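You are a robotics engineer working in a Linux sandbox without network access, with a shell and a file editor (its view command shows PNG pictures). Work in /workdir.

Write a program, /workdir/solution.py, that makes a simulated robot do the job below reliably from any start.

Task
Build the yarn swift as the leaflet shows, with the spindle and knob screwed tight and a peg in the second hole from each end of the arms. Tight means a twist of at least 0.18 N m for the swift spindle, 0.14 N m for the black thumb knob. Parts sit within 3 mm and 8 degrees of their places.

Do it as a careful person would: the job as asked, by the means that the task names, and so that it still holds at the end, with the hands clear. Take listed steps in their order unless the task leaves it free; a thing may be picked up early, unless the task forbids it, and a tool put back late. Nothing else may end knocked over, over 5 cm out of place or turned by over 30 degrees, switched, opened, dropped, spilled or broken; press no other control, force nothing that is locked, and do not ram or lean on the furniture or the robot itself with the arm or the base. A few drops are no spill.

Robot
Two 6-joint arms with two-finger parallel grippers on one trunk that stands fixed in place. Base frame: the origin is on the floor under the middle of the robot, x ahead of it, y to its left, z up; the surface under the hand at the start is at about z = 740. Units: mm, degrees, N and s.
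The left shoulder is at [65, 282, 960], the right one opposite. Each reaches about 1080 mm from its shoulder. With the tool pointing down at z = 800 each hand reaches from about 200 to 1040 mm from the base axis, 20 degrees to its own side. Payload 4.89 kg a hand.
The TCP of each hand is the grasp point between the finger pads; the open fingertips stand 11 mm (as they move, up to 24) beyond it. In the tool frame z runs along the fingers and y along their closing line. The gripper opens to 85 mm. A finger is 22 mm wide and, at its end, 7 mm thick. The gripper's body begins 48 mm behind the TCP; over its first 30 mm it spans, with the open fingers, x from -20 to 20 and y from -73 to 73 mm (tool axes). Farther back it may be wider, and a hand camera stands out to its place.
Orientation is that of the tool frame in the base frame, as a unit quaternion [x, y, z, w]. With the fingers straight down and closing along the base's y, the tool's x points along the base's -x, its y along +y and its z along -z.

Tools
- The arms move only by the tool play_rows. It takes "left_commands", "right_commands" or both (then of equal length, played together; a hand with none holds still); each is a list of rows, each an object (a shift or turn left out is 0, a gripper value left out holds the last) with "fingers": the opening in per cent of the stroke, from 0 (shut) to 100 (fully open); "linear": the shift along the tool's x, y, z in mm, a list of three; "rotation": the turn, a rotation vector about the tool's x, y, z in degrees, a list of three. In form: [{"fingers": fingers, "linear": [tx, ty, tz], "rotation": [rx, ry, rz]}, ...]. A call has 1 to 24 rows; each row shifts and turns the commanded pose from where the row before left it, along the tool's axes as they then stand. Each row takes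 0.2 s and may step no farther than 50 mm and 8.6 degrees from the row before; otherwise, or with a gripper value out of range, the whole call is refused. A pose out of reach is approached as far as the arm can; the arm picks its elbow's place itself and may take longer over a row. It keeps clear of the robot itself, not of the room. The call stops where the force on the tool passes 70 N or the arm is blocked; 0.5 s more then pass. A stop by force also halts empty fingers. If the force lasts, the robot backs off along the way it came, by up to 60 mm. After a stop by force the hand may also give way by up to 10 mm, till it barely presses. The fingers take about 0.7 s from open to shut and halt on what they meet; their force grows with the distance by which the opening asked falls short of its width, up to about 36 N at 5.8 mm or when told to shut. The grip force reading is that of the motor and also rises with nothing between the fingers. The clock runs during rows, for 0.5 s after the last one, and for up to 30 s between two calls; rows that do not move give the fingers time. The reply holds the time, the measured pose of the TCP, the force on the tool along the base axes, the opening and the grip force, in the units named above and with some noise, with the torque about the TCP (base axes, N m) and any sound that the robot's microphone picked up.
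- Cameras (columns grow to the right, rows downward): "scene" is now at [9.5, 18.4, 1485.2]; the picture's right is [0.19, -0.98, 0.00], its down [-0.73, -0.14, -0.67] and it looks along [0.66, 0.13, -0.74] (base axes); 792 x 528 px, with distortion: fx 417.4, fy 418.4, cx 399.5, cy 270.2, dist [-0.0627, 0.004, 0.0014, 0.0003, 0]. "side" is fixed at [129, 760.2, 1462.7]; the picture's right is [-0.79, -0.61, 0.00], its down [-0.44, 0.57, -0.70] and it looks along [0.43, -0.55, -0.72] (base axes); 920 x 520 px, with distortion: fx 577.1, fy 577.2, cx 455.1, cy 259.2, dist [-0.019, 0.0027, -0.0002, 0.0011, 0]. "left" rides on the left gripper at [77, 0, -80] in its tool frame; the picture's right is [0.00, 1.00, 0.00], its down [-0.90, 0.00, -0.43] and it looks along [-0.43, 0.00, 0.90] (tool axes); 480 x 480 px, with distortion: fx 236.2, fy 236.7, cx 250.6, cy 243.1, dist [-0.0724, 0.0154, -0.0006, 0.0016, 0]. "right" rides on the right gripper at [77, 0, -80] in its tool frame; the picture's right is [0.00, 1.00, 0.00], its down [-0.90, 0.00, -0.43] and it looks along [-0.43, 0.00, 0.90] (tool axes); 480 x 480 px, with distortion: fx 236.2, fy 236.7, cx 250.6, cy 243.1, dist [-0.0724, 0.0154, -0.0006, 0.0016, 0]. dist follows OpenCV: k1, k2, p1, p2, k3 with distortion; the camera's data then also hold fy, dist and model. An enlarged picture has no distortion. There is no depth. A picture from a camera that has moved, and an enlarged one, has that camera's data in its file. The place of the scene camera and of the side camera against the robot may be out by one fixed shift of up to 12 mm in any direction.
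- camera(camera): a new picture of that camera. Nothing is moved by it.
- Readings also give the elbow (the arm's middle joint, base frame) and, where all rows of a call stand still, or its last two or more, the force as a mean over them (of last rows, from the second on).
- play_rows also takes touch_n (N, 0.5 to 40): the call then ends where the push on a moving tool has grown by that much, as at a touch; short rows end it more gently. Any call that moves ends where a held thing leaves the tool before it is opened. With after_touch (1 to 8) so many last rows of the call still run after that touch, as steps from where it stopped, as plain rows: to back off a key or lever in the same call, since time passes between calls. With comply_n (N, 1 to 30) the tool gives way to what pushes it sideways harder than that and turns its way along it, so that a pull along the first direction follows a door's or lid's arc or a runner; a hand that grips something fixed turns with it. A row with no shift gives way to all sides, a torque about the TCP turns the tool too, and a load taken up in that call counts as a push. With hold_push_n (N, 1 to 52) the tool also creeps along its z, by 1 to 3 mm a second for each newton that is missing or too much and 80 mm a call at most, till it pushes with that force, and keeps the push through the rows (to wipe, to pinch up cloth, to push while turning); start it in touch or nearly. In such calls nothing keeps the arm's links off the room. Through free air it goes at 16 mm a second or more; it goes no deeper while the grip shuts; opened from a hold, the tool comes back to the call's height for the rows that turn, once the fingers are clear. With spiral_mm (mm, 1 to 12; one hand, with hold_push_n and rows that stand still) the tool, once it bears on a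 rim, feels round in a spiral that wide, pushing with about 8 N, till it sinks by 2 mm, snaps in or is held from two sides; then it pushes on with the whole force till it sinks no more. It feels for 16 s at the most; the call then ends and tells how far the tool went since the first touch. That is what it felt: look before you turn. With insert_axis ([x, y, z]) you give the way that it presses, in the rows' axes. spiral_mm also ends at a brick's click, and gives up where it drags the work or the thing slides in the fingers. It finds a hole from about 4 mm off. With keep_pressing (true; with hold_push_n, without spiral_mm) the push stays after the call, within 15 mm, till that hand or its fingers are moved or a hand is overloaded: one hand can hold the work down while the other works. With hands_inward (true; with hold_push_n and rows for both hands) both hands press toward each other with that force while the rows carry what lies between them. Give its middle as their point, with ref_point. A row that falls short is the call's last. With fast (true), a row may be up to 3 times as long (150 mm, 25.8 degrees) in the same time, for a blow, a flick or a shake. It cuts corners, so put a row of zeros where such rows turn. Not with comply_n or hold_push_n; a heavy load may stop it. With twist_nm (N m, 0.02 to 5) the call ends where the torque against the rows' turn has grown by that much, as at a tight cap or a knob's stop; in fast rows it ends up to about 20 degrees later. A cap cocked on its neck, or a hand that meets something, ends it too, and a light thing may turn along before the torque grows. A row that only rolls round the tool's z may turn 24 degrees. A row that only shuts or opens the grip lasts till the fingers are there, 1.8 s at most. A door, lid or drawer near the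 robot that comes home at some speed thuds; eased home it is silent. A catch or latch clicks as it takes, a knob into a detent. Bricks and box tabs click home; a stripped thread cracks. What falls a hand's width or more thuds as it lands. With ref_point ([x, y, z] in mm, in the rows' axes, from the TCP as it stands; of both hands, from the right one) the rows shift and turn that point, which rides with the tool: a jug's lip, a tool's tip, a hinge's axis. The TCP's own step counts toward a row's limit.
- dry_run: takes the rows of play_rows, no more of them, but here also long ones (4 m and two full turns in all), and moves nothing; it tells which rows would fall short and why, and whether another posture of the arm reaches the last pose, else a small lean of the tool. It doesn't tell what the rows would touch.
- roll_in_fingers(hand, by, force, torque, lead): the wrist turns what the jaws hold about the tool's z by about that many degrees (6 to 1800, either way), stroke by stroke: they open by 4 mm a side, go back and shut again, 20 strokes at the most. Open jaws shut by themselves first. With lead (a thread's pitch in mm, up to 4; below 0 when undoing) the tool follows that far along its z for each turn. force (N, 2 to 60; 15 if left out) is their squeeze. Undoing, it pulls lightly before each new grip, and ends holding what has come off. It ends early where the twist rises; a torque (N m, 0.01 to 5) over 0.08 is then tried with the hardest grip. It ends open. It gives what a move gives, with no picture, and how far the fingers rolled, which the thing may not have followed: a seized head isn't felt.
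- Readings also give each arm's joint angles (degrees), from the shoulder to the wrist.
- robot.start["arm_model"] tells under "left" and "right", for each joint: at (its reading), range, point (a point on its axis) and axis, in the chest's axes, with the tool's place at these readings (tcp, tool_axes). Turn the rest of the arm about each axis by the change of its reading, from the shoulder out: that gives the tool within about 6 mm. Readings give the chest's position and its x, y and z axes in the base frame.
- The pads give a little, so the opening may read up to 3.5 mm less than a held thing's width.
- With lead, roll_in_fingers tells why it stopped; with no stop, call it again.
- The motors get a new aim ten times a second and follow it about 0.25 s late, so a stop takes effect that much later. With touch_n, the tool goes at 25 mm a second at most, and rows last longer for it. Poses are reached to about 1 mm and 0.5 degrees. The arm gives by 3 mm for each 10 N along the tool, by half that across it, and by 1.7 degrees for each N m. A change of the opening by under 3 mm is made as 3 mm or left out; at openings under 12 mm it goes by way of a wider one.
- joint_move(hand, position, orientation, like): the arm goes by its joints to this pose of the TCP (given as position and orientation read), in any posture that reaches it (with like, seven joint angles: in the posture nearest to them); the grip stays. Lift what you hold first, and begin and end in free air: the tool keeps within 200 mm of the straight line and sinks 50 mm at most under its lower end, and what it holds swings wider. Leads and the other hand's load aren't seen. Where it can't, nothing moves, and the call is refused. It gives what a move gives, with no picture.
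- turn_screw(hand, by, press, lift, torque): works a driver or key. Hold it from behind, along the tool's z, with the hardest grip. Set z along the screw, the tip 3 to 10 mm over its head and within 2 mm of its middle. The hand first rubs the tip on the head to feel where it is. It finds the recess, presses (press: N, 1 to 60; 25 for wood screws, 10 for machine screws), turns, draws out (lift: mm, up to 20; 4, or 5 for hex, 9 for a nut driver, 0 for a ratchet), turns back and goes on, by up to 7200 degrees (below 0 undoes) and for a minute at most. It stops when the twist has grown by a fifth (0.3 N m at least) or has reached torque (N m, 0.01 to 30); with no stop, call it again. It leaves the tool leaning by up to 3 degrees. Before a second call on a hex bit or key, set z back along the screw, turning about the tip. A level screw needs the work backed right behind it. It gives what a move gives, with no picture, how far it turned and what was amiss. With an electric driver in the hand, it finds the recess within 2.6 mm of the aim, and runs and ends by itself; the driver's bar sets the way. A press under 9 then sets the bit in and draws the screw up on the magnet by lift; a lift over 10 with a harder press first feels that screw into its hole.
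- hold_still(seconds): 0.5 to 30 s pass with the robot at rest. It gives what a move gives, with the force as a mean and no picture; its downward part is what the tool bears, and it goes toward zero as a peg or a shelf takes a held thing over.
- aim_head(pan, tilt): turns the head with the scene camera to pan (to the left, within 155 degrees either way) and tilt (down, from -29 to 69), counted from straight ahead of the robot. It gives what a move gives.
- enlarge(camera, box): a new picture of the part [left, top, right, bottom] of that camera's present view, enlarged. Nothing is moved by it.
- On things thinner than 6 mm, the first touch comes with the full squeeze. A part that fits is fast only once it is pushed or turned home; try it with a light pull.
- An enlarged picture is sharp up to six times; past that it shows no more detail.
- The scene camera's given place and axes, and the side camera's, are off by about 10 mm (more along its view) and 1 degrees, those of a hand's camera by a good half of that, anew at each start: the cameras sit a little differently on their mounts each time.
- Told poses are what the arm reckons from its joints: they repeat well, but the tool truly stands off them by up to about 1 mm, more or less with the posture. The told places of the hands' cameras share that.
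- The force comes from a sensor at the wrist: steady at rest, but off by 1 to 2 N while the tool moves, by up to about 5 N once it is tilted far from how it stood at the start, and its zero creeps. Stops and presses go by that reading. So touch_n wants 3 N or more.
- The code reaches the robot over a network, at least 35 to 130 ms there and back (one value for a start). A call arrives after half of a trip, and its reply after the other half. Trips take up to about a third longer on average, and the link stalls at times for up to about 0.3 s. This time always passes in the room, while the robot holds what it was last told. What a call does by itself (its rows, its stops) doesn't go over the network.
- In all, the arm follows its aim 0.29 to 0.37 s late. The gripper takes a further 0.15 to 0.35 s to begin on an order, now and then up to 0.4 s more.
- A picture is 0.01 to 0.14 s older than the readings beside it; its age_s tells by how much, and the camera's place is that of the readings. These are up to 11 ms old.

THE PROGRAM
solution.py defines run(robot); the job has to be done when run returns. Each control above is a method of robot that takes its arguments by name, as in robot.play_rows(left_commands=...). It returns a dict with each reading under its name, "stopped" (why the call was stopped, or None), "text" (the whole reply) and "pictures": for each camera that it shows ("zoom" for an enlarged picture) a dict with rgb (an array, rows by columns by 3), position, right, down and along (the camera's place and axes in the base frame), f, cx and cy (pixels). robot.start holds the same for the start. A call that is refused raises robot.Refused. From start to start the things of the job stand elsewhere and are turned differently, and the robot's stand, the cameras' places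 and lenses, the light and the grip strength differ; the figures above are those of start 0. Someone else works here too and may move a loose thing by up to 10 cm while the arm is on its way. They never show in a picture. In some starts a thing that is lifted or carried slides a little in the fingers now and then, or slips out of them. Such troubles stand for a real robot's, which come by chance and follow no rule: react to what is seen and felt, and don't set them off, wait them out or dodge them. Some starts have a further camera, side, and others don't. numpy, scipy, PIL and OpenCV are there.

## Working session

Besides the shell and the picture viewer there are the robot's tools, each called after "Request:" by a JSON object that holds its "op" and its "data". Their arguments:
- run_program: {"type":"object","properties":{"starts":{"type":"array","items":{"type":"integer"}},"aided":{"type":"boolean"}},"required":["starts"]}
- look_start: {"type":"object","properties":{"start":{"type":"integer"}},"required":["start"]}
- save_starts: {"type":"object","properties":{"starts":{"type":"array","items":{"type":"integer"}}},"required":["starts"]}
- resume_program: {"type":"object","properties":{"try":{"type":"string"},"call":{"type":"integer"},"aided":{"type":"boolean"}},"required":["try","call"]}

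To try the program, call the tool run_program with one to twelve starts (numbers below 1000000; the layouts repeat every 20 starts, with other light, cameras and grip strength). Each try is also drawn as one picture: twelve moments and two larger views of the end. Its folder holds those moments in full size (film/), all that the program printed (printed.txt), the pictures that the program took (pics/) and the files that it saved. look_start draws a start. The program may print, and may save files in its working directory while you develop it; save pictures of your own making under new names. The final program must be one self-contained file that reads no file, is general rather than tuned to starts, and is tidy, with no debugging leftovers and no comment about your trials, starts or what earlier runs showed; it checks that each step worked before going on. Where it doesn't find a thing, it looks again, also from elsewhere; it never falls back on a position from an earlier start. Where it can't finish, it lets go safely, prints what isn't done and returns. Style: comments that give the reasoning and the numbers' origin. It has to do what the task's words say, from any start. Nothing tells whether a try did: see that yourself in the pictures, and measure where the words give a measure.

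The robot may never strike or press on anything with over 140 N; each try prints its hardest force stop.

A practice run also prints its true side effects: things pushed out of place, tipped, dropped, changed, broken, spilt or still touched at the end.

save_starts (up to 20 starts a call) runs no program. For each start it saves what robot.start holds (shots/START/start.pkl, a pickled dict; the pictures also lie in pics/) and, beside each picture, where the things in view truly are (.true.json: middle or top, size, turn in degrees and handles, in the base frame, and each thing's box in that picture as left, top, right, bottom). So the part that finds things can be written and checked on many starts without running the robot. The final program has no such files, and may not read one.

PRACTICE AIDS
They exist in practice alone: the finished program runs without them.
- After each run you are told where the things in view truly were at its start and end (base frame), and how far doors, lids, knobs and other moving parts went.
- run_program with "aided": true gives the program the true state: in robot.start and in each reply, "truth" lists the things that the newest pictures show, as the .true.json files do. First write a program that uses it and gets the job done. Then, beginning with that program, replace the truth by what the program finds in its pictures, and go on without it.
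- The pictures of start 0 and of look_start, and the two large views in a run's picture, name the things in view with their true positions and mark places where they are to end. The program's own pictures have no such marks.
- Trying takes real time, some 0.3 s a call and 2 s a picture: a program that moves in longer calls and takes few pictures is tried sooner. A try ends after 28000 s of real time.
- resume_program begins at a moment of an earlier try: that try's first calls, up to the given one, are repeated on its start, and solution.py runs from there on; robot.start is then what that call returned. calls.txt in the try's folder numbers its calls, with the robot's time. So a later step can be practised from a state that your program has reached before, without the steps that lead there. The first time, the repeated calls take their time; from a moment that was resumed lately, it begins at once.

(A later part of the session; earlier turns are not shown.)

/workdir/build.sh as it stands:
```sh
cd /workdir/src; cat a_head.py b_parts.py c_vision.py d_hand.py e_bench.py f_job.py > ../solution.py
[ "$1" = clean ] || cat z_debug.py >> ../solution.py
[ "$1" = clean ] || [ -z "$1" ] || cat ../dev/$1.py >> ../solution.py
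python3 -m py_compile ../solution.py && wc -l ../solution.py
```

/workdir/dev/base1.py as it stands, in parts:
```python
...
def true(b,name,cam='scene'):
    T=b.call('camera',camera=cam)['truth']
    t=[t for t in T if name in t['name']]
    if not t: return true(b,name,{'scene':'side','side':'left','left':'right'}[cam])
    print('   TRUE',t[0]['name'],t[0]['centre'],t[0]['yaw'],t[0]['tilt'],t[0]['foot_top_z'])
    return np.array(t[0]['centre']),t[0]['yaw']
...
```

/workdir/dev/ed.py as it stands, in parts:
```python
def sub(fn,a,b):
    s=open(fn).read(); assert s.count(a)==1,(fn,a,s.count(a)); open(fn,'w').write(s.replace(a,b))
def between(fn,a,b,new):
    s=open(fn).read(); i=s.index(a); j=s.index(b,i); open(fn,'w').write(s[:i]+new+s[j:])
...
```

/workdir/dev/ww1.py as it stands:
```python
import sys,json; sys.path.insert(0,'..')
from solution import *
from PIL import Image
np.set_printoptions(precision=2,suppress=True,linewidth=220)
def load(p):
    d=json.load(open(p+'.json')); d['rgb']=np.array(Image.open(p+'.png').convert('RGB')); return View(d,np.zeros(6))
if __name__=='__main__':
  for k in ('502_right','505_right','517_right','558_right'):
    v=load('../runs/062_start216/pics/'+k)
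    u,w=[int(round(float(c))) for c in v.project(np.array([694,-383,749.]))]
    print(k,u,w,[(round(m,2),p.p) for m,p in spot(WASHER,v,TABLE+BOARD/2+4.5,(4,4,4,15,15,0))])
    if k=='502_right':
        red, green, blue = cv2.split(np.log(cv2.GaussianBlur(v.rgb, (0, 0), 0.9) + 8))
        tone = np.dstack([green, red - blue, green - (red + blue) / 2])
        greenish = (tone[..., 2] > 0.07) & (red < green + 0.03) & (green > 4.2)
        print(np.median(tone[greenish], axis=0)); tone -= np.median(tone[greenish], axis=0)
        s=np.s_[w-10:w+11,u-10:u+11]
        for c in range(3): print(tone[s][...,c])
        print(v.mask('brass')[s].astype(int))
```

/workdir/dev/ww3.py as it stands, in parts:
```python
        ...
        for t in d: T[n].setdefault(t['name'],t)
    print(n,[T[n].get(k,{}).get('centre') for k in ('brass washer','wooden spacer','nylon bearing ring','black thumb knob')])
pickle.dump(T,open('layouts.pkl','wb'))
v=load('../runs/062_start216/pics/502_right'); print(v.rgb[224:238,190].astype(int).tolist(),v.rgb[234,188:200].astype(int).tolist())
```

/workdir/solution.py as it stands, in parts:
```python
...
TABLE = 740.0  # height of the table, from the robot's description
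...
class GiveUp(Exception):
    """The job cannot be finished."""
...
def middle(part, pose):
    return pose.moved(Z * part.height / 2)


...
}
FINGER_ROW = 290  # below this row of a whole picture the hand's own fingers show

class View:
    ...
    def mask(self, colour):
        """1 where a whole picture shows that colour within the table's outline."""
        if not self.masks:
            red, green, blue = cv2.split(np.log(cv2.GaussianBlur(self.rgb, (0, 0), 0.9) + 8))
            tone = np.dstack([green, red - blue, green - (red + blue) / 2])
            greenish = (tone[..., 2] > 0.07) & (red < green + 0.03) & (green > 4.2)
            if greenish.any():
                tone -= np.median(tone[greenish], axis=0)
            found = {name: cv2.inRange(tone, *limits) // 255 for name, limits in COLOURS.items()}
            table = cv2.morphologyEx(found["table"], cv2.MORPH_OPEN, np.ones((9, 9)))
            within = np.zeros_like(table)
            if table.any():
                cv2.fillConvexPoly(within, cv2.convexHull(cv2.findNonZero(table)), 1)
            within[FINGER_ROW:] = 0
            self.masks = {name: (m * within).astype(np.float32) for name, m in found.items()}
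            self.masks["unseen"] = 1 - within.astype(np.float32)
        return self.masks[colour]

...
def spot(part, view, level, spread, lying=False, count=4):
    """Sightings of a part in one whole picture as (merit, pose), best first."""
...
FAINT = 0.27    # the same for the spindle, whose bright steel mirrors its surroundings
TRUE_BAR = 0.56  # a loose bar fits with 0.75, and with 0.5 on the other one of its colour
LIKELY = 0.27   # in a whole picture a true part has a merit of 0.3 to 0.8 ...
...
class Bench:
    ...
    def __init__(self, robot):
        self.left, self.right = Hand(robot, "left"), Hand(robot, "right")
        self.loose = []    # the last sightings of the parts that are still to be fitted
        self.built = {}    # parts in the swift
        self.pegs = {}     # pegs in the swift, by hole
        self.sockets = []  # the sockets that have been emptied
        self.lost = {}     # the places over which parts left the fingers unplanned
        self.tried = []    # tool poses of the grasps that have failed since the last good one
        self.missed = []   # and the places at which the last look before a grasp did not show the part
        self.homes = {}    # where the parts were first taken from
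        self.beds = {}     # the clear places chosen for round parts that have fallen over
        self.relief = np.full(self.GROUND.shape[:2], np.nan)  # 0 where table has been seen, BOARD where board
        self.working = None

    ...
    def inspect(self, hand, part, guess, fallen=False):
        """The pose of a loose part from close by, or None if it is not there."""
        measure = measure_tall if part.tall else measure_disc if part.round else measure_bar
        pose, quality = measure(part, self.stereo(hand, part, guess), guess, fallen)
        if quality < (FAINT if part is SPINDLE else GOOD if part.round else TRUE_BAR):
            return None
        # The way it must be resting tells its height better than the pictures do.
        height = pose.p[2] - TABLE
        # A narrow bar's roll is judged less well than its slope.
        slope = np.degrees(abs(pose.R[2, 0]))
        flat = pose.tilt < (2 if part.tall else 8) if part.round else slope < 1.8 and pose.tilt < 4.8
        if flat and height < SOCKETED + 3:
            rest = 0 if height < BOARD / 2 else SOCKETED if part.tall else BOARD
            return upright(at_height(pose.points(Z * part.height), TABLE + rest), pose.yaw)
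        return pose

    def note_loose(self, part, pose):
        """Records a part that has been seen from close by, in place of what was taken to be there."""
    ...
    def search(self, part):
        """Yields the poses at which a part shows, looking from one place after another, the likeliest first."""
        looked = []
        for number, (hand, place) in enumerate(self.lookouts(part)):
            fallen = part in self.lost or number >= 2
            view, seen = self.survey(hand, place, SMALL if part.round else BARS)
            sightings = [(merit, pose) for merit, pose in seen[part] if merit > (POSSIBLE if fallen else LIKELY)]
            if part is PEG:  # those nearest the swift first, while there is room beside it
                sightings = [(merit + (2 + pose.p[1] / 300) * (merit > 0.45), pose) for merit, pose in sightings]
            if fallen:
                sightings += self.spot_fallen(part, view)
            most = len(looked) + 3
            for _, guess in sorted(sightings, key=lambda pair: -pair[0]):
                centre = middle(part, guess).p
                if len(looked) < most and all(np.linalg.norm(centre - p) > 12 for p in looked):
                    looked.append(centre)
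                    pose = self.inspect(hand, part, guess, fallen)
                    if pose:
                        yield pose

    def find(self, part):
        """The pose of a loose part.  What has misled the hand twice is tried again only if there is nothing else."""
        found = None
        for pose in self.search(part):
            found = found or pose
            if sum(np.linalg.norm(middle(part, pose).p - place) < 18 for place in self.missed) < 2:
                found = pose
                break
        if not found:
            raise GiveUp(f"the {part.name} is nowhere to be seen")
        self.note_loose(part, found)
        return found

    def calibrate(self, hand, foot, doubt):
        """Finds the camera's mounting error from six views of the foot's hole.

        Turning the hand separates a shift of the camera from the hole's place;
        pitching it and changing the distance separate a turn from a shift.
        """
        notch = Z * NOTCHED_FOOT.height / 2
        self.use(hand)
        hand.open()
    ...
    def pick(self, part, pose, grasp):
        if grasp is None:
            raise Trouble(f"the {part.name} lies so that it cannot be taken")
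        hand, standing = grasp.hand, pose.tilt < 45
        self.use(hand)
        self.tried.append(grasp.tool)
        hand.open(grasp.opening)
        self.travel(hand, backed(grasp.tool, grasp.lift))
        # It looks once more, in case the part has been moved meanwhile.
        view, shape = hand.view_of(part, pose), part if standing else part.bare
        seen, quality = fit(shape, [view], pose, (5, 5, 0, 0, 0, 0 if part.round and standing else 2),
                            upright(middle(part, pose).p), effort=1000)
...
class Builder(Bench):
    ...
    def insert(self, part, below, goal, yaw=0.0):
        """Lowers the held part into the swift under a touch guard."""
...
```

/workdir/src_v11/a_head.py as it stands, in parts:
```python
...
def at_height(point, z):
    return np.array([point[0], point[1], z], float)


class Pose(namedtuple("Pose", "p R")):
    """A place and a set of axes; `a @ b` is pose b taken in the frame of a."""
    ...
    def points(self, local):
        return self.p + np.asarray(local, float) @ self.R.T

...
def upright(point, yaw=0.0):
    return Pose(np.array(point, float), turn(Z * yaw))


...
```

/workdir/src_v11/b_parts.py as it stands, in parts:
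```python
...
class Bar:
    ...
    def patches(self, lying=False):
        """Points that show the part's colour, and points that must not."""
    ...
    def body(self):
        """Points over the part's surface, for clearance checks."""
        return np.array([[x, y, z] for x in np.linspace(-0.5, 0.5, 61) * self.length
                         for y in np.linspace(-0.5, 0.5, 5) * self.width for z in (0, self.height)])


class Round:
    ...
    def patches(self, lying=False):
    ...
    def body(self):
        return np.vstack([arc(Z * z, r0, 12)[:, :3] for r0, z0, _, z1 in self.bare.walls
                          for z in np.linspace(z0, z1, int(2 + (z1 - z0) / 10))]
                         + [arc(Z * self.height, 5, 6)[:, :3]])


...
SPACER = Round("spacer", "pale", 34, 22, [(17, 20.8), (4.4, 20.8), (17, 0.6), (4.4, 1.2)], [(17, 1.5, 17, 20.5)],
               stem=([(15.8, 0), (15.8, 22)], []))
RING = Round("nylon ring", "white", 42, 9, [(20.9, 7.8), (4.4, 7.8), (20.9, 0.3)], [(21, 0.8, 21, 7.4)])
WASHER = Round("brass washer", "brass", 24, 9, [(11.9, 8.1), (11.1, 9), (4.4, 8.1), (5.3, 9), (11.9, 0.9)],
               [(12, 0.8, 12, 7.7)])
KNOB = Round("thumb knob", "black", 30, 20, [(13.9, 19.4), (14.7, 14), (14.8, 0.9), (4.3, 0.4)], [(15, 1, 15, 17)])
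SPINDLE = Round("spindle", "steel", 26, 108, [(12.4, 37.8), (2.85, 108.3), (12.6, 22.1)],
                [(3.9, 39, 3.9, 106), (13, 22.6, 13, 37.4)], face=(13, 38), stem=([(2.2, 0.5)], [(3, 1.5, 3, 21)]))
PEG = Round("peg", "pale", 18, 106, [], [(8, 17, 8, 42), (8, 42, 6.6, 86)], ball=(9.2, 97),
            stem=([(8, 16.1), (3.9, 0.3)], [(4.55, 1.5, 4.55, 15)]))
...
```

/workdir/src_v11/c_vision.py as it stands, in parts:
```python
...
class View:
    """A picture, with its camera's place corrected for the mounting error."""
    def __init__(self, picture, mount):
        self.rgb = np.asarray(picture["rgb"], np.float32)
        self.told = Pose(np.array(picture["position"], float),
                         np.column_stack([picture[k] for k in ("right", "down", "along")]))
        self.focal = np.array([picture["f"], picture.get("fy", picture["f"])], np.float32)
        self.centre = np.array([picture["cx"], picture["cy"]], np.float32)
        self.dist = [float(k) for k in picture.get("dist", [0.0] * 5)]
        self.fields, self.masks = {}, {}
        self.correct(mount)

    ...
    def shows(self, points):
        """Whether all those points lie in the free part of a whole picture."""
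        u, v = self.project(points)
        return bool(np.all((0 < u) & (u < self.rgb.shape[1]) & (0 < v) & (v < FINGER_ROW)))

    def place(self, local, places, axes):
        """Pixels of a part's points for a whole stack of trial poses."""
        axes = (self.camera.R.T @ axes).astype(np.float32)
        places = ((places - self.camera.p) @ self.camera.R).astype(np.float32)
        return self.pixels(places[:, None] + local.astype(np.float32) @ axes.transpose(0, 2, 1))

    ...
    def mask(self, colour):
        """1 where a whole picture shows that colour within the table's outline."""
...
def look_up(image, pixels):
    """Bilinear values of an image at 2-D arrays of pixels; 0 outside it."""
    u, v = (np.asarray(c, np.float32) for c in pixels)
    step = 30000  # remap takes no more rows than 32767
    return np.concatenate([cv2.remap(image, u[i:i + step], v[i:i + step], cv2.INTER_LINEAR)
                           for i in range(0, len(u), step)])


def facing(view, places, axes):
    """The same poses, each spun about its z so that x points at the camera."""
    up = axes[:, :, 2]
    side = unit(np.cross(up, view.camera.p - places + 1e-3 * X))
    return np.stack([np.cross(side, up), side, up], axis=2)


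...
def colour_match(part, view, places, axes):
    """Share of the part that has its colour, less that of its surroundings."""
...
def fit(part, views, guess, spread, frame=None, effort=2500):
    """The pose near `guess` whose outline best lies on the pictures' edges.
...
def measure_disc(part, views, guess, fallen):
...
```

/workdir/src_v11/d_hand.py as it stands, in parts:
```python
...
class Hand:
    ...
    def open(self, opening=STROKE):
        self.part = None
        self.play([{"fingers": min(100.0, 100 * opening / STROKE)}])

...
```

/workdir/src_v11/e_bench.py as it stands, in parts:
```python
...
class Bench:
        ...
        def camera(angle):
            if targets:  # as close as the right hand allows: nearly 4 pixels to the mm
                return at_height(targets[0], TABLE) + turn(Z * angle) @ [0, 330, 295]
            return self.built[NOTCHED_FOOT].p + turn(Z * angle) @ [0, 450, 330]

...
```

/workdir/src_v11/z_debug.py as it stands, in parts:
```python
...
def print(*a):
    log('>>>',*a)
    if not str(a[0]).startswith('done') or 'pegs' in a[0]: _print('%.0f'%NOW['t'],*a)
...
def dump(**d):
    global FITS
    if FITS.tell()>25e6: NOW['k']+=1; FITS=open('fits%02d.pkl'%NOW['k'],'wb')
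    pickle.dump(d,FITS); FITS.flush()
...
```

```bash
cd /workdir/dev && cat > ww4.py <<'E'
from ww1 import *
import glob,pickle,os
from multiprocessing import Pool
cv2.setNumThreads(1)
T=pickle.load(open('layouts.pkl','rb'))
P={'brass washer':WASHER,'wooden spacer':SPACER,'nylon bearing ring':RING,'black thumb knob':KNOB}
def tones(v):
    red, green, blue = cv2.split(np.log(cv2.GaussianBlur(v.rgb, (0, 0), 0.9) + 8))
    tone = np.dstack([green, red - blue, green - (red + blue) / 2])
    greenish = (tone[..., 2] > 0.07) & (red < green + 0.03) & (green > 4.2)
    ref=np.median(tone[greenish], axis=0); return tone-ref,ref
def job(f):
    n=int(f.split('start')[1].split('/')[0]); v=load(f[:-5]); tone,ref=tones(v); out=[]
    for k,part in P.items():
        g=upright(np.array(T[n%20][k]['centre'])-Z*part.height/2)
        if not v.shows(g.points(part.body())): continue
        p,q=fit(part,[v],g,(14,14,0,0,0,0),effort=500)
        own=v.place(part.patches()[0],p.p[None],facing(v,p.p[None],p.R[None]))
        out.append(dict(f=f[:-5],n=n,k=k,q=q,p=p.p,cm=float(colour_match(part,v,p.p[None],p.R[None])[0]),ins=float(look_up(v.mask(part.colour),own).mean()),tone=look_up(tone.astype(np.float32),own)[0],rgb=look_up(v.rgb,own)[0],ref=ref,cam=v.camera.p))
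    return out
if __name__=='__main__':
    best={}
    for d in glob.glob('../runs/*'):
        fs=[f for f in sorted(glob.glob(d+'/pics/*_right.json')) if os.path.exists(f[:-5]+'.png') and json.load(open(f))['position'][2]>1060 and json.load(open(f))['along'][2]<-0.85]
        n=int(d.split('start')[1])
        if len(fs)>len(best.get(n,[])): best[n]=fs
    F=[f for fs in best.values() for f in fs[:8]]
    print(len(best),len(F),flush=True)
    with Pool(2) as p: R=sum(p.map(job,F,8),[])
    pickle.dump(R,open('ww4.pkl','wb'))
E
export OMP_NUM_THREADS=1 OPENBLAS_NUM_THREADS=1; time python ww4.py; cat > ww5.py <<'E'
import pickle,numpy as np
np.set_printoptions(precision=2,suppress=True,linewidth=220)
R=pickle.load(open('ww4.pkl','rb'))
for k in sorted({r['k'] for r in R}):
    A=[r for r in R if r['k']==k]; print(k,len(A),np.histogram([r['q'] for r in A],np.arange(0,1.01,.1))[0])
    B=[r for r in A if r['q']>0.5]; print('  inside',np.histogram([r['ins'] for r in B],np.arange(0,1.11,.1))[0])
    for r in sorted(B,key=lambda r:r['cm']*r['q'])[:14]:
        print('   ',r['f'][8:],'q %.2f cm %.2f in %.2f'%(r['q'],r['cm'],r['ins']),np.median(r['tone'],0),np.median(r['rgb'],0).round(),r['ref'],(r['p']-r['cam']).round())
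E
python ww5.py
```

```text
140 1104
black thumb knob 921 [ 33  28   4  27 436 319  71   3   0   0]
  inside [  0   0   0   0   1   6  11  17  51 186 121]
    039_start12/pics/009_right q 0.53 cm 0.73 in 0.46 [-0.81  0.02 -0.05] [62. 66. 58.] [5.21 0.03 0.13] [ 195. -230. -518.]
    052_start115/pics/000_right q 0.50 cm 0.78 in 0.67 [-0.83  0.03 -0.11] [71. 67. 67.] [5.14 0.02 0.09] [  96.  -56. -330.]
    044_start17/pics/000_right q 0.50 cm 0.80 in 0.60 [-0.79  0.02 -0.09] [71. 72. 67.] [5.23 0.03 0.11] [ 165.  -48. -354.]
    053_start123/pics/224_right q 0.51 cm 0.78 in 0.57 [-0.76  0.03 -0.09] [89. 82. 69.] [5.3  0.18 0.09] [  36. -153. -411.]
    044_start52/pics/009_right q 0.51 cm 0.80 in 0.59 [-0.82  0.04 -0.06] [76. 74. 65.] [5.31 0.09 0.1 ] [ 190. -220. -518.]
    057_start172/pics/009_right q 0.52 cm 0.77 in 0.55 [-0.7   0.01 -0.06] [80. 86. 82.] [ 5.32 -0.03  0.11] [ 197. -222. -517.]
    058_start192/pics/009_right q 0.51 cm 0.81 in 0.61 [-0.82  0.02 -0.07] [61. 61. 58.] [5.11 0.01 0.1 ] [ 201. -236. -518.]
    044_start40/pics/009_right q 0.52 cm 0.81 in 0.77 [-0.95  0.03 -0.1 ] [57. 55. 54.] [5.11 0.02 0.11] [  18.   -2. -515.]
    051_start95/pics/009_right q 0.52 cm 0.81 in 0.88 [-0.95  0.01 -0.11] [71. 71. 69.] [5.33 0.02 0.12] [  58.  -15. -514.]
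    053_start127/pics/000_right q 0.51 cm 0.83 in 0.67 [-0.75  0.01 -0.11] [64. 63. 65.] [ 5.04 -0.03  0.1 ] [  97.  111. -383.]
    058_start187/pics/004_right q 0.54 cm 0.79 in 0.58 [-0.6  -0.   -0.12] [88. 88. 93.] [ 5.16 -0.05  0.09] [ 183.    4. -348.]
    059_start204/pics/165_right q 0.50 cm 0.85 in 1.00 [-1.06  0.03 -0.11] [56. 50. 47.] [5.14 0.13 0.1 ] [ -79.  -56. -404.]
    051_start85/pics/009_right q 0.50 cm 0.85 in 1.00 [-1.02  0.03 -0.11] [57. 56. 55.] [5.21 0.01 0.13] [ -37.  -26. -514.]
    058_start187/pics/000_right q 0.54 cm 0.80 in 0.59 [-0.6   0.01 -0.12] [91. 91. 97.] [ 5.19 -0.05  0.09] [ 183.    3. -347.]
brass washer 974 [ 38  23   0   5   8  51 186 599  64   0]
  inside [ 45   5   3   4   4  18  10   9  18  86 698]
    058_start185/pics/009_right q 0.71 cm 0.00 in 0.00 [0.21 0.32 0.03] [244. 244. 178.] [ 5.25 -0.04  0.11] [ 164.  -83. -521.]
    054_start159/pics/000_right q 0.60 cm 0.00 in 0.00 [ 0.23  0.04 -0.08] [241. 241. 232.] [5.24 0.01 0.1 ] [ 239.  -39. -353.]
    054_start159/pics/004_right q 0.59 cm 0.00 in 0.00 [ 0.21  0.03 -0.08] [255. 254. 249.] [5.32 0.01 0.1 ] [ 239.  -39. -353.]
    054_start159/pics/009_right q 0.67 cm 0.00 in 0.00 [ 0.17  0.17 -0.01] [237. 237. 197.] [5.27 0.01 0.1 ] [ 218.  -88. -521.]
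    062_start216/pics/009_right q 0.75 cm 0.00 in 0.00 [0.08 0.4  0.05] [223. 218. 154.] [ 5.29 -0.05  0.11] [ 171. -130. -521.]
    062_start216/pics/502_right q 0.70 cm 0.00 in 0.00 [0.15 0.31 0.01] [251. 250. 191.] [ 5.36 -0.05  0.11] [ 164. -105. -410.]
    059_start199/pics/000_right q 0.60 cm 0.00 in 0.00 [ 0.36  0.03 -0.08] [234. 237. 227.] [5.08 0.01 0.11] [ 216.  -37. -333.]
    059_start199/pics/004_right q 0.61 cm 0.00 in 0.00 [ 0.36  0.03 -0.08] [244. 248. 238.] [5.12 0.01 0.11] [ 216.  -37. -333.]
    059_start199/pics/009_right q 0.65 cm 0.00 in 0.00 [ 0.28  0.15 -0.03] [249. 248. 210.] [5.18 0.02 0.11] [ 210.  -77. -521.]
    040_start5/pics/000_right q 0.66 cm 0.00 in 0.00 [0.18 0.27 0.02] [244. 240. 180.] [5.29 0.02 0.12] [ 264. -108. -418.]
    040_start5/pics/004_right q 0.66 cm 0.00 in 0.00 [0.18 0.27 0.02] [237. 235. 176.] [5.26 0.02 0.12] [ 264. -108. -418.]
    057_start179/pics/000_right q 0.56 cm 0.00 in 0.00 [ 0.26  0.06 -0.05] [242. 239. 214.] [5.2  0.06 0.1 ] [ 268.  -84. -432.]
    057_start179/pics/004_right q 0.56 cm 0.00 in 0.00 [ 0.26  0.05 -0.05] [221. 218. 196.] [5.1  0.06 0.1 ] [ 268.  -84. -432.]
    057_start179/pics/009_right q 0.61 cm 0.00 in 0.00 [ 0.23  0.09 -0.04] [228. 227. 197.] [5.17 0.06 0.1 ] [ 209.  -87. -521.]
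nylon bearing ring 1010 [ 93  46  11   2  15  41 211 468 123   0]
  inside [ 18   1   1   2   0   0   0   1   6  48 766]
    052_start119/pics/395_right q 0.80 cm 0.00 in 0.00 [ 0.21 -0.15 -0.1 ] [255. 255. 253.] [5.35 0.16 0.11] [  64.   48. -405.]
    048_start66/pics/304_right q 0.78 cm 0.00 in 0.00 [ 0.1   0.19 -0.13] [254. 255. 255.] [ 5.46 -0.19  0.13] [   1.   43. -405.]
    053_start123/pics/004_right q 0.68 cm 0.00 in 0.00 [ 0.28 -0.17 -0.08] [255. 255. 253.] [5.29 0.18 0.09] [ -76.  145. -422.]
    053_start123/pics/009_right q 0.72 cm 0.00 in 0.00 [ 0.28 -0.16 -0.08] [255. 255. 252.] [5.29 0.18 0.09] [-145.  219. -515.]
    053_start123/pics/101_right q 0.60 cm 0.00 in 0.00 [ 0.3  -0.18 -0.09] [255. 255. 255.] [5.27 0.18 0.09] [ -97. -222. -317.]
    053_start123/pics/181_right q 0.68 cm 0.00 in 0.00 [ 0.28 -0.18 -0.09] [255. 255. 254.] [5.29 0.18 0.09] [-108.  136. -406.]
    053_start123/pics/185_right q 0.72 cm 0.00 in 0.00 [ 0.3  -0.16 -0.08] [255. 255. 251.] [5.27 0.18 0.09] [-144.  219. -515.]
    053_start123/pics/217_right q 0.69 cm 0.00 in 0.00 [ 0.3  -0.18 -0.09] [255. 255. 255.] [5.27 0.18 0.09] [-107.  -19. -405.]
    053_start123/pics/224_right q 0.67 cm 0.00 in 0.00 [ 0.27 -0.17 -0.08] [255. 255. 254.] [5.3  0.18 0.09] [ -15.  113. -406.]
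    048_start66/pics/361_right q 0.76 cm 0.00 in 0.00 [ 0.12  0.18 -0.13] [253. 255. 255.] [ 5.45 -0.19  0.13] [  -0.   11. -406.]
    048_start66/pics/004_right q 0.80 cm 0.00 in 0.00 [ 0.1   0.18 -0.13] [252. 255. 255.] [ 5.46 -0.19  0.13] [ -47.   89. -408.]
    048_start70/pics/009_right q 0.76 cm 0.00 in 0.00 [ 0.23 -0.16 -0.1 ] [255. 255. 251.] [5.32 0.18 0.1 ] [ 183.  -78. -515.]
    048_start66/pics/168_right q 0.81 cm 0.00 in 0.00 [ 0.1   0.19 -0.13] [253. 255. 255.] [ 5.46 -0.19  0.13] [   2.   52. -405.]
    053_start123/pics/000_right q 0.71 cm 0.01 in 0.01 [ 0.34 -0.14 -0.07] [255. 255. 246.] [5.24 0.18 0.09] [ -76.  145. -422.]
wooden spacer 979 [222  25   1   1   2  15  35 410 268   0]
  inside [ 10   8   2   7   2   0   4   6   6  31 652]
    040_start10/pics/009_right q 0.72 cm 0.00 in 0.00 [ 0.13  0.17 -0.02] [255. 254. 210.] [5.42 0.02 0.1 ] [ 170.    8. -514.]
    054_start150/pics/009_right q 0.73 cm 0.00 in 0.00 [ 0.15  0.2  -0.01] [255. 254. 205.] [5.39 0.02 0.1 ] [ 178.    1. -514.]
    055_start170/pics/009_right q 0.74 cm 0.00 in 0.00 [ 0.13  0.2  -0.  ] [255. 253. 203.] [5.4  0.03 0.1 ] [ 180.    6. -514.]
    048_start70/pics/009_right q 0.75 cm 0.00 in 0.00 [0.16 0.19 0.  ] [255. 239. 175.] [5.32 0.18 0.1 ] [ 179.   -9. -514.]
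    053_start121/pics/000_right q 0.74 cm 0.00 in 0.00 [0.07 0.18 0.03] [255. 254. 199.] [5.5  0.06 0.09] [  -4.  278. -343.]
    053_start121/pics/004_right q 0.73 cm 0.00 in 0.00 [0.07 0.18 0.03] [255. 255. 200.] [5.5  0.06 0.09] [  -4.  278. -343.]
    053_start121/pics/106_right q 0.73 cm 0.00 in 0.00 [ 0.05  0.11 -0.  ] [255. 255. 213.] [5.52 0.05 0.09] [  17. -212. -316.]
    053_start121/pics/146_right q 0.76 cm 0.00 in 0.00 [0.06 0.14 0.01] [255. 255. 208.] [5.51 0.06 0.09] [  15.  101. -404.]
    053_start121/pics/171_right q 0.68 cm 0.00 in 0.00 [ 0.07 -0.01 -0.07] [255. 255. 245.] [5.49 0.06 0.09] [ 244.  -59. -404.]
    040_start10/pics/043_right q 0.75 cm 0.04 in 0.04 [ 0.14  0.23 -0.04] [255. 242. 197.] [5.35 0.02 0.1 ] [ 170.    9. -515.]
    053_start121/pics/009_right q 0.78 cm 0.11 in 0.11 [0.13 0.22 0.03] [255. 254. 192.] [5.43 0.06 0.09] [  24.  149. -514.]
    043_start9/pics/115_right q 0.52 cm 0.18 in 0.18 [ 0.06  0.22 -0.02] [255. 255. 213.] [ 5.51 -0.05  0.11] [ -47.   27. -404.]
    052_start101/pics/000_right q 0.74 cm 0.16 in 0.16 [0.14 0.23 0.02] [255. 255. 193.] [5.42 0.05 0.1 ] [ 104.  116. -386.]
    055_start171/pics/087_right q 0.82 cm 0.16 in 0.16 [0.15 0.31 0.03] [255. 254. 190.] [ 5.42 -0.03  0.11] [ -40. -252. -317.]
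real	3m19.619s
user	6m21.843s
sys	0m7.808s
```

```bash
cd /workdir/dev && cat > ww6.py <<'E'
import glob,re,numpy as np,collections
np.set_printoptions(precision=2,suppress=True,linewidth=220)
R=collections.defaultdict(list)
for f in sorted(glob.glob('../runs/0[3-6]*/log.txt')):
    G=collections.OrderedDict()
    for l in open(f):
        m=re.match(r'\s*([\d.]+) c(\d+)\s+fit#(\d+) (measure_disc|measure_tall) (.*?) q ([\d.]+) (\[.*?\]) tilt ([\d.]+).*?ERR \[(.*?)\] tilt (\S+)',l)
        if m:
            e=np.array(m[9].split(),float); G.setdefault((m[2],m[5]),[]).append((float(m[6]),float(m[8]),np.linalg.norm(e),m[10],f[8:-8],m[3],m[7]))
    for (c,k),v in G.items(): R[k].append(max(v))
for k,v in R.items():
    for name,sel in (('true up',lambda r:r[2]<4 and not 45<r[1]<135),('true lying',lambda r:r[2]<4 and 45<r[1]<135),('false up',lambda r:r[2]>=4 and not 45<r[1]<135),('false lying',lambda r:r[2]>=4 and 45<r[1]<135)):
        a=sorted(filter(sel,v),reverse=name.startswith('false'))
        print(k,name,len(a),' '.join('%.2f(%s#%s e%.0f)'%(r[0],r[4],r[5],r[2]) for r in a[:6]), 'median %.2f'%np.median([r[0] for r in a]) if a else '')
E
python ww6.py; ls ../runs/*/fits00.pkl | cut -d/ -f3 | cut -d_ -f1 | uniq -c | tr '\n' ' '; cat vt.py | head -30
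```

```text
thumb knob true up 47 0.45(054_start145#219 e1) 0.49(058_start191#88 e1) 0.50(058_start184#82 e1) 0.50(058_start192#88 e1) 0.50(054_start152#213 e1) 0.52(057_start181#92 e1) median 0.57
thumb knob true lying 8 0.41(054_start154#285 e1) 0.42(054_start157#162 e1) 0.47(054_start141#109 e0) 0.49(054_start154#309 e1) 0.50(054_start157#227 e0) 0.51(054_start157#206 e1) median 0.49
thumb knob false up 58 0.31(054_start143#4968 e995) 0.30(054_start143#640 e993) 0.29(054_start159#1021 e2249) 0.29(054_start159#2503 e2252) 0.29(054_start159#1088 e2250) 0.28(054_start143#817 e993) median 0.23
thumb knob false lying 351 0.54(054_start143#1079 e1260) 0.49(054_start143#1782 e1274) 0.48(054_start159#2696 e2081) 0.47(054_start159#661 e2055) 0.40(054_start159#687 e2027) 0.39(054_start143#4721 e1344) median 0.24
spindle true up 48 0.46(057_start181#25 e2) 0.50(054_start145#34 e1) 0.53(060_start196#22 e1) 0.53(057_start176#21 e1) 0.56(057_start180#21 e1) 0.56(057_start182#21 e2) median 0.59
spindle true lying 0  
spindle false up 0  
spindle false lying 0  
spacer true up 57 0.74(060_start179#42 e0) 0.77(054_start145#73 e2) 0.78(054_start148#230 e1) 0.79(061_start176#40 e0) 0.79(061_start159#40 e1) 0.80(054_start150#138 e1) median 0.84
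spacer true lying 10 0.46(054_start148#190 e1) 0.48(054_start150#86 e1) 0.49(054_start148#146 e1) 0.53(054_start148#102 e1) 0.55(054_start148#218 e1) 0.55(054_start148#89 e1) median 0.55
spacer false up 0  
spacer false lying 0  
nylon ring true up 55 0.58(061_start159#47 e1) 0.72(057_start181#58 e1) 0.76(054_start157#63 e1) 0.76(057_start176#49 e1) 0.77(060_start179#51 e0) 0.79(054_start148#262 e1) median 0.82
nylon ring true lying 2 0.48(054_start145#121 e2) 0.60(054_start145#103 e2) median 0.54
nylon ring false up 0  
nylon ring false lying 0  
brass washer true up 68 0.60(058_start187#79 e1) 0.60(058_start187#74 e2) 0.60(058_start190#74 e1) 0.61(058_start187#84 e1) 0.62(061_start159#74 e1) 0.62(054_start148#354 e1) median 0.67
brass washer true lying 0  
brass washer false up 1 0.71(054_start159#131 e135) median 0.71
brass washer false lying 0  
peg true up 124 0.84(054_start145#298 e1) 0.84(057_start181#106 e2) 0.84(054_start145#275 e1) 0.84(057_start181#127 e2) 0.85(058_start187#152 e1) 0.85(054_start145#321 e1) median 0.90
peg true lying 0  
peg false up 20 0.48(054_start152#610 e39) 0.47(054_start152#594 e38) 0.46(054_start152#606 e38) 0.46(054_start152#598 e39) 0.45(054_start152#586 e39) 0.45(054_start152#614 e37) median 0.25
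peg false lying 0  
      2 017       1 018       1 019       1 020       1 021       2 022       6 023       1 024       1 025       1 026       1 027       1 028       1 029       1 030       1 031       1 032       1 033       1 034       1 035       1 036       1 037       1 038       6 039       8 040       1 041       1 042       3 043      10 044       1 045       1 046       1 047      10 048       1 049       1 050      12 051      12 052      12 053      12 054       1 056      12 057      12 058       6 060       8 061 import sys,time,pickle,os
from ds import *
exec(''.join(open('/workdir/src/'+f).read() for f in ('a_head.py','b_parts.py','c_vision.py','d_hand.py','e_bench.py')))
KEY={'notched':NOTCHED_FOOT,'cross':CROSS_FOOT,'pale':PALE_ARM,'dark':DARK_ARM,'spacer':SPACER,'ring':RING,'washer':WASHER,'knob':KNOB,'spindle':SPINDLE,'peg':PEG}
def truth(T,k): return [t for t in T if k+' ' in t['name']+' ']
def tpose(t,part): return upright(np.array(t['centre'])-Z*part.height/2,t['yaw'])
def draw(part,view,pose,crop=None):
    im=view.rgb.astype(np.uint8).copy(); s=2; im=cv2.resize(im,None,fx=s,fy=s,interpolation=cv2.INTER_CUBIC)
    o=visible_outline(part,view,pose); ax=pose.R[None]
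    if part.round: ax=facing(view,pose.p[None],ax)
    u,v=view.place(o[:,:3],pose.p[None],ax); m,_=edge_match(part,o,view,pose.p[None],pose.R[None],(0.6,))
    for a,b,c in zip(u[0],v[0],m[0]): cv2.circle(im,(int((a+.5)*s*16-8),int((b+.5)*s*16-8)),28,(0,255,0) if c>.5 else (255,0,0),-1,cv2.LINE_AA,4)
    if crop:
        cu,cv=(u.min()+u.max())/2*s,(v.min()+v.max())/2*s; r=max(np.ptp(u),np.ptp(v))*s*0.65
        im=cv2.getRectSubPix(im,(int(2*r),int(2*r)),(float(cu),float(cv)))
    return im
def mounts(s):
    return pickle.load(open('/tmp/mounts.pkl','rb'))[s]
```

```bash
cd /workdir/dev && cat > ww7.py <<'E'
from ww1 import *
import glob,pickle,os,collections
from multiprocessing import Pool
cv2.setNumThreads(1)
def recs(d):
    for f in sorted(glob.glob(d+'/fits*.pkl')):
        with open(f,'rb') as h:
            while 1:
                try: yield pickle.load(h)
                except Exception: break
def view(p):
    raw,m,c,j=p; return View(dict(raw,rgb=cv2.imdecode(j,1)),m)
P=dict(SPACER=SPACER,RING=RING,WASHER=WASHER,KNOB=KNOB,PEG=PEG,SPINDLE=SPINDLE)
def job(d):
    out=[];done=set()
    for r in recs(d):
        if r['who'] in('measure_disc','measure_tall') and r['part'] in P and r['part'] not in done:
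            done.add(r['part']); V=[view(p) for p in r['views']]; g=Pose(*r['pose'])
            for k in ('SPACER','RING','WASHER'):
                if k!=r['part'] and r['part']!='KNOB':
                    for fallen in (False,True)[:1+(int(d[-1])%4==0)]:
                        p,q=measure_disc(P[k],V,upright(at_height(g.p,743)),fallen); out.append((r['part'],k,fallen,q,p.tilt,p.p[2],d))
    return out
if __name__=='__main__':
    with Pool(2) as p: R=sum(p.map(job,sorted(glob.glob('../runs/058*')),1),[])
    G=collections.defaultdict(list)
    for r in R: G[r[:3]].append(r[3:6])
    for k,v in sorted(G.items()): print('real %s as %s fallen %s'%k,' '.join('%.2f/%.0f/%.0f'%a for a in sorted(v,reverse=True)[:6]))
E
export OMP_NUM_THREADS=1 OPENBLAS_NUM_THREADS=1; time timeout 560 python ww7.py
```

```text
real PEG as RING fallen False 0.16/5/743 0.15/18/744 0.15/1/748 0.14/0/746 0.14/12/743 0.14/1/751
real PEG as RING fallen True 0.23/90/763 0.23/90/763 0.23/90/762 0.21/90/765
real PEG as SPACER fallen False 0.20/28/747 0.19/28/746 0.19/2/743 0.19/0/754 0.18/0/746 0.18/1/752
real PEG as SPACER fallen True 0.25/90/759 0.24/90/760 0.22/90/761 0.21/28/748
real PEG as WASHER fallen False 0.22/9/749 0.22/10/746 0.21/12/746 0.21/14/749 0.20/10/750 0.20/11/748
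real PEG as WASHER fallen True 0.37/90/759 0.35/90/758 0.35/90/757 0.32/90/758
real RING as SPACER fallen False 0.29/26/747 0.29/26/748 0.28/27/747 0.27/25/748 0.27/24/747 0.26/24/747
real RING as SPACER fallen True 0.28/23/747 0.28/80/755 0.28/25/748 0.28/26/748
real RING as WASHER fallen False 0.22/11/741 0.21/12/741 0.21/12/742 0.20/11/741 0.19/9/741 0.19/10/744
real RING as WASHER fallen True 0.40/84/749 0.34/84/753 0.30/74/749 0.29/89/752
real SPACER as RING fallen False 0.36/14/750 0.35/11/750 0.35/13/750 0.35/12/750 0.35/13/750 0.34/14/744
real SPACER as RING fallen True 0.35/21/750 0.34/13/750 0.33/11/741 0.30/14/747
real SPACER as WASHER fallen False 0.27/5/743 0.25/1/740 0.24/6/746 0.24/5/748 0.23/5/739 0.22/8/744
real SPACER as WASHER fallen True 0.39/86/752 0.35/90/757 0.35/90/756 0.31/90/753
real SPINDLE as RING fallen False 0.21/3/739 0.21/10/741 0.20/12/742 0.18/12/741 0.18/10/741 0.18/7/740
real SPINDLE as RING fallen True 0.27/81/762 0.26/90/765 0.25/81/759 0.25/90/763
real SPINDLE as SPACER fallen False 0.26/16/749 0.26/14/750 0.24/12/749 0.22/1/747 0.20/12/748 0.18/2/743
real SPINDLE as SPACER fallen True 0.26/16/749 0.26/90/761 0.25/90/761 0.23/90/759
real SPINDLE as WASHER fallen False 0.29/12/740 0.27/13/740 0.27/10/740 0.26/9/739 0.25/13/741 0.24/12/740
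real SPINDLE as WASHER fallen True 0.39/90/751 0.36/80/761 0.35/89/760 0.33/90/757
real WASHER as RING fallen False 0.29/10/741 0.27/10/746 0.25/2/747 0.24/13/747 0.24/4/740 0.24/12/744
real WASHER as RING fallen True 0.25/90/765 0.24/16/747 0.23/18/746 0.23/15/744
real WASHER as SPACER fallen False 0.26/8/744 0.25/5/738 0.25/4/744 0.24/4/738 0.24/6/743 0.24/7/739
real WASHER as SPACER fallen True 0.40/74/761 0.26/8/744 0.24/6/743 0.24/9/740
real	4m46.728s
user	8m14.114s
sys	0m20.595s
```

```bash
cd /workdir && grep -n "self.inspect(\|self.search(\|self.find(" src/*.py; cat dev/ed.py; grep -n "mask(" src/*.py
```

```text
src/e_bench.py:305:                    pose = self.inspect(hand, part, guess, fallen)
src/e_bench.py:312:        for pose in self.search(part):
src/e_bench.py:659:            pose = self.find(part)
src/f_job.py:54:        foot = self.find(NOTCHED_FOOT)
def sub(fn,a,b):
    s=open(fn).read(); assert s.count(a)==1,(fn,a,s.count(a)); open(fn,'w').write(s.replace(a,b))
def between(fn,a,b,new):
    s=open(fn).read(); i=s.index(a); j=s.index(b,i); open(fn,'w').write(s[:i]+new+s[j:])
A,P,V,H,B,J,D=['/workdir/src/'+f+'.py' for f in ('a_head','b_parts','c_vision','d_hand','e_bench','f_job','z_debug')]
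src/c_vision.py:78:    def mask(self, colour):
src/c_vision.py:102:                cv2.fillConvexPoly(self.mask(colour), hull, 0)
src/c_vision.py:164:    inside, outside = (look_up(view.mask(part.colour), pixels).mean(1) for pixels in (own, around))
src/c_vision.py:168:        outside += look_up(view.mask("unseen"), around).mean(1)
src/c_vision.py:236:    near = cv2.dilate(view.mask(part.colour), np.ones((7, 7)))
src/e_bench.py:161:            self.relief[look_up(view.mask(surface), view.project(self.GROUND + Z * height)) > 0.5] = height
src/e_bench.py:512:            room = room_in(look_up(view.mask(surface), view.project(ground)) > 0.5, self.CELL)
src/f_job.py:56:        free = look_up(view.mask("table"), view.project(self.GROUND)) > 0.5
```

```bash
cd /workdir/dev && cat > edit9.py <<'E'
from ed import *
sub(V,'''FINGER_ROW = 290''','''# Overexposure clips red first, which turns pale wood and brass the same light yellow.
GLARE = (0.03, 0.10, -0.04), (0.9, 0.80, 0.20)
FINGER_ROW = 290''')
sub(V,'''            table = cv2.morphologyEx(''','''            for name in ("pale", "brass"):
                found[name] |= cv2.inRange(tone, *GLARE) // 255
            for name in ("white", "steel"):  # with all three channels clipped, there is no cast to cancel
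                found[name] |= self.rgb.min(2) > 240
            table = cv2.morphologyEx(''')
sub(B,'''TRUE_BAR = 0.56''','''TRUE_DISC = 0.43  # a light disc fits with 0.46 or more, and with up to 0.4 on another part
TRUE_BAR = 0.56''')
sub(B,'''"""The pose of a loose part from close by, or None if it is not there."""''','''"""The pose of a loose part from close by (None if it is not there), and the quality of that fit."""''')
sub(B,'''else TRUE_BAR):
            return None
''','''else TRUE_BAR):
            return None, quality
''')
sub(B,'''            return upright(at_height(pose.points(Z * part.height), TABLE + rest), pose.yaw)
        return pose
''','''            pose = upright(at_height(pose.points(Z * part.height), TABLE + rest), pose.yaw)
        return pose, quality
''')
sub(B,'''"""Yields the poses at which a part shows, looking from one place after another, the likeliest first."""''',
'''"""Yields (pose, quality) wherever a part shows, looking from one place after another, the likeliest first."""''')
sub(B,'''                    pose = self.inspect(hand, part, guess, fallen)
                    if pose:
                        yield pose
''','''                    pose, quality = self.inspect(hand, part, guess, fallen)
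                    if pose:
                        yield pose, quality
''')
between(B,'''    def find(self, part):''','''    def calibrate(''','''    def find(self, part):
        """The pose of a loose part.

        A weak fit of a light disc, or a place that has misled the hand twice, counts only if there is nothing else.
        """
        found = []
        for pose, quality in self.search(part):
            misled = sum(np.linalg.norm(middle(part, pose).p - place) < 18 for place in self.missed) // 2
            doubt = misled + max(TRUE_DISC - quality, 0) * (part in (SPACER, RING, WASHER))
            found.append((doubt, pose))
            if not doubt:
                break
        if not found:
            raise GiveUp(f"the {part.name} is nowhere to be seen")
        _, pose = min(found, key=lambda pair: pair[0])
        self.note_loose(part, pose)
        return pose

''')
sub(B,'''        if grasp is None:
            raise Trouble''','''        if grasp is None:
            self.missed.append(middle(part, pose).p)
            raise Trouble''')
sub(B,'''# and the places at which the last look before a grasp did not show the part''','''# and the places at which a sighting did not lead to a grasp''')
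E
python edit9.py; cd ..; sh build.sh clean; awk 'length>120' solution.py; cp solution_v11.py.bak dev/old11.py; cd dev; cat > ww8.py <<'E'
import sys,json,pickle,random; sys.path.insert(0,'..')
import numpy as np,cv2
import solution as N, old11 as O
from PIL import Image
from multiprocessing import Pool
cv2.setNumThreads(1)
R=pickle.load(open('ww4.pkl','rb'))
def job(f):
    d=json.load(open(f+'.json')); d['rgb']=np.array(Image.open(f+'.png').convert('RGB'))
    V=[M.View(d,np.zeros(6)) for M in (O,N)]; out=[]
    for k in ('WASHER','SPACER','RING','SPINDLE','PEG'):
        c=getattr(N,k).colour; diff=int((V[1].mask(c)-V[0].mask(c)).sum())
        if diff<15: continue
        S=[]
        for M,v in zip((O,N),V):
            part=getattr(M,k)
            level = M.TABLE + (M.SOCKETED if part.tall else M.BOARD / 2) + part.height / 2
            spread = (4, 4, 0, 0, 0, 0) if part.tall else (4, 4, 4, 15, 15, 0)
            S.append([(m,p.p) for m,p in M.spot(part,v,level,spread,count=8 if k=='PEG' else 4)])
        out.append((f,k,diff,S))
    return out
if __name__=='__main__':
    random.seed(1)
    bad=sorted({r['f'] for r in R if r['q']>0.5 and r['ins']<0.5 and 'knob' not in r['k']}); rest=random.sample(sorted({r['f'] for r in R}-set(bad)),110)
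    print(len(bad),flush=True)
    with Pool(2) as p: pickle.dump(sum(p.map(job,bad+rest,4),[]),open('ww8.pkl','wb'))
E
export OMP_NUM_THREADS=1 OPENBLAS_NUM_THREADS=1; time timeout 570 python ww8.py
```

```text
2233 ../solution.py
105
real	4m20.194s
user	8m21.447s
sys	0m7.240s
```

```bash
cd /workdir/dev && cat > ww9.py <<'E'
import pickle,numpy as np,json,glob
np.set_printoptions(precision=2,suppress=True,linewidth=220)
R=pickle.load(open('ww4.pkl','rb')); S=pickle.load(open('ww8.pkl','rb'))
K={'WASHER':'brass washer','SPACER':'wooden spacer','RING':'nylon bearing ring','SPINDLE':'swift spindle','PEG':'yarn peg'}
T={}
for n in range(20):
    T[n]=[t for f in glob.glob('../shots/%d/pics/*.true.json'%n) for t in (lambda d:d if isinstance(d,list) else d.get('things',d))(json.load(open(f)))]
there={(r['f'],r['k']):r['q']>0.5 for r in R}
for k,name in K.items():
    A=[s for s in S if s[1]==k]; tr=[];ph=[];worse=[]
    for f,_,d,(o,n) in A:
        lay=T[int(f.split('start')[1].split('/')[0])%20]
        P=np.array([t['centre'][:2] for t in lay if t['name']==name])
        ist=lambda p:np.linalg.norm(P-p[:2],axis=1).min()<22
        t=[max([m for m,p in x if ist(p)]+[0]) for x in (o,n)]; p=[max([(m,*p[:2]) for m,p in x if not ist(p)]+[(0,0,0)]) for x in (o,n)]
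        if there.get((f,name),k in('PEG','SPINDLE') and max(t)>0.2): tr.append(t)
        ph.append([p[0][0],p[1][0]])
        if p[1][0]>p[0][0]+0.05 and p[1][0]>0.2 or t[1]<t[0]-0.1: 
            near=min(lay,key=lambda x:np.linalg.norm(np.array(x['centre'][:2])-p[1][1:]))
            worse.append((p[1][0],'%s true %.2f->%.2f phantom %.2f->%.2f at %.0f,%.0f (%s %.0f)'%(f[8:],*t,p[0][0],*p[1],near['name'],np.linalg.norm(np.array(near['centre'][:2])-p[1][1:]))))
    tr,ph=np.array(tr),np.array(ph)
    print(k,len(A),'true n',len(tr),'missed(<.27)',(tr<.27).sum(0),'phantoms>.15',(ph>.15).sum(0),'>.27',(ph>.27).sum(0))
    for _,w in sorted(worse,reverse=True)[:8]: print('    ',w)
E
python ww9.py
```

```text
WASHER 215 true n 189 missed(<.27) [55 19] phantoms>.15 [ 12 180] >.27 [  1 116]
     059_start204/pics/087_right true 0.35->0.35 phantom 0.00->0.53 at 691,-380 (yarn peg 60)
     052_start104/pics/212_right true 0.81->0.81 phantom 0.00->0.51 at 695,-360 (yarn peg 56)
     053_start123/pics/185_right true 0.78->0.78 phantom 0.00->0.50 at 692,-85 (yarn peg 46)
     048_start61/pics/004_right true 0.80->0.80 phantom 0.00->0.49 at 757,-179 (yarn peg 51)
     061_start139/pics/489_right true 0.06->0.75 phantom 0.00->0.49 at 820,-187 (yarn peg 61)
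     061_start139/pics/379_right true 0.34->0.77 phantom 0.00->0.48 at 819,-187 (yarn peg 60)
     053_start123/pics/000_right true 0.80->0.80 phantom 0.15->0.48 at 726,-100 (yarn peg 69)
     055_start164/pics/087_right true 0.23->0.23 phantom 0.00->0.48 at 702,-396 (yarn peg 78)
SPACER 190 true n 139 missed(<.27) [23  3] phantoms>.15 [178 183] >.27 [25 28]
     054_start157/pics/1061_right true 0.00->0.00 phantom 0.30->0.44 at 799,52 (notched swift foot 139)
     054_start154/pics/1148_right true 0.00->0.00 phantom 0.24->0.30 at 695,189 (swift cross foot 156)
     053_start121/pics/106_right true 0.29->0.50 phantom 0.00->0.28 at 467,194 (swift cross foot 176)
     053_start123/pics/185_right true 0.66->0.72 phantom 0.19->0.26 at 594,98 (notched swift foot 80)
     053_start130/pics/242_right true 0.51->0.78 phantom 0.20->0.25 at 791,57 (swift cross foot 134)
     053_start123/pics/224_right true 0.19->0.76 phantom 0.20->0.25 at 529,164 (notched swift foot 37)
     052_start101/pics/248_right true 0.25->0.74 phantom 0.13->0.24 at 642,17 (notched swift foot 37)
RING 39 true n 35 missed(<.27) [21  0] phantoms>.15 [5 6] >.27 [0 0]
     048_start66/pics/087_right true 0.00->0.72 phantom 0.00->0.24 at 643,-35 (swift spindle 129)
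SPINDLE 26 true n 19 missed(<.27) [3 0] phantoms>.15 [8 9] >.27 [3 3]
PEG 190 true n 178 missed(<.27) [0 0] phantoms>.15 [173 178] >.27 [51 60]
     053_start123/pics/004_right true 0.85->0.81 phantom 0.23->0.28 at 678,-26 (yarn peg 30)
     057_start180/pics/164_right true 0.83->0.81 phantom 0.21->0.27 at 541,-173 (wooden spacer 14)
     055_start165/pics/004_right true 0.88->0.88 phantom 0.22->0.27 at 721,-64 (yarn peg 36)
     055_start165/pics/000_right true 0.85->0.85 phantom 0.20->0.27 at 721,-64 (yarn peg 36)
     053_start123/pics/181_right true 0.84->0.81 phantom 0.17->0.22 at 678,-24 (yarn peg 30)
```

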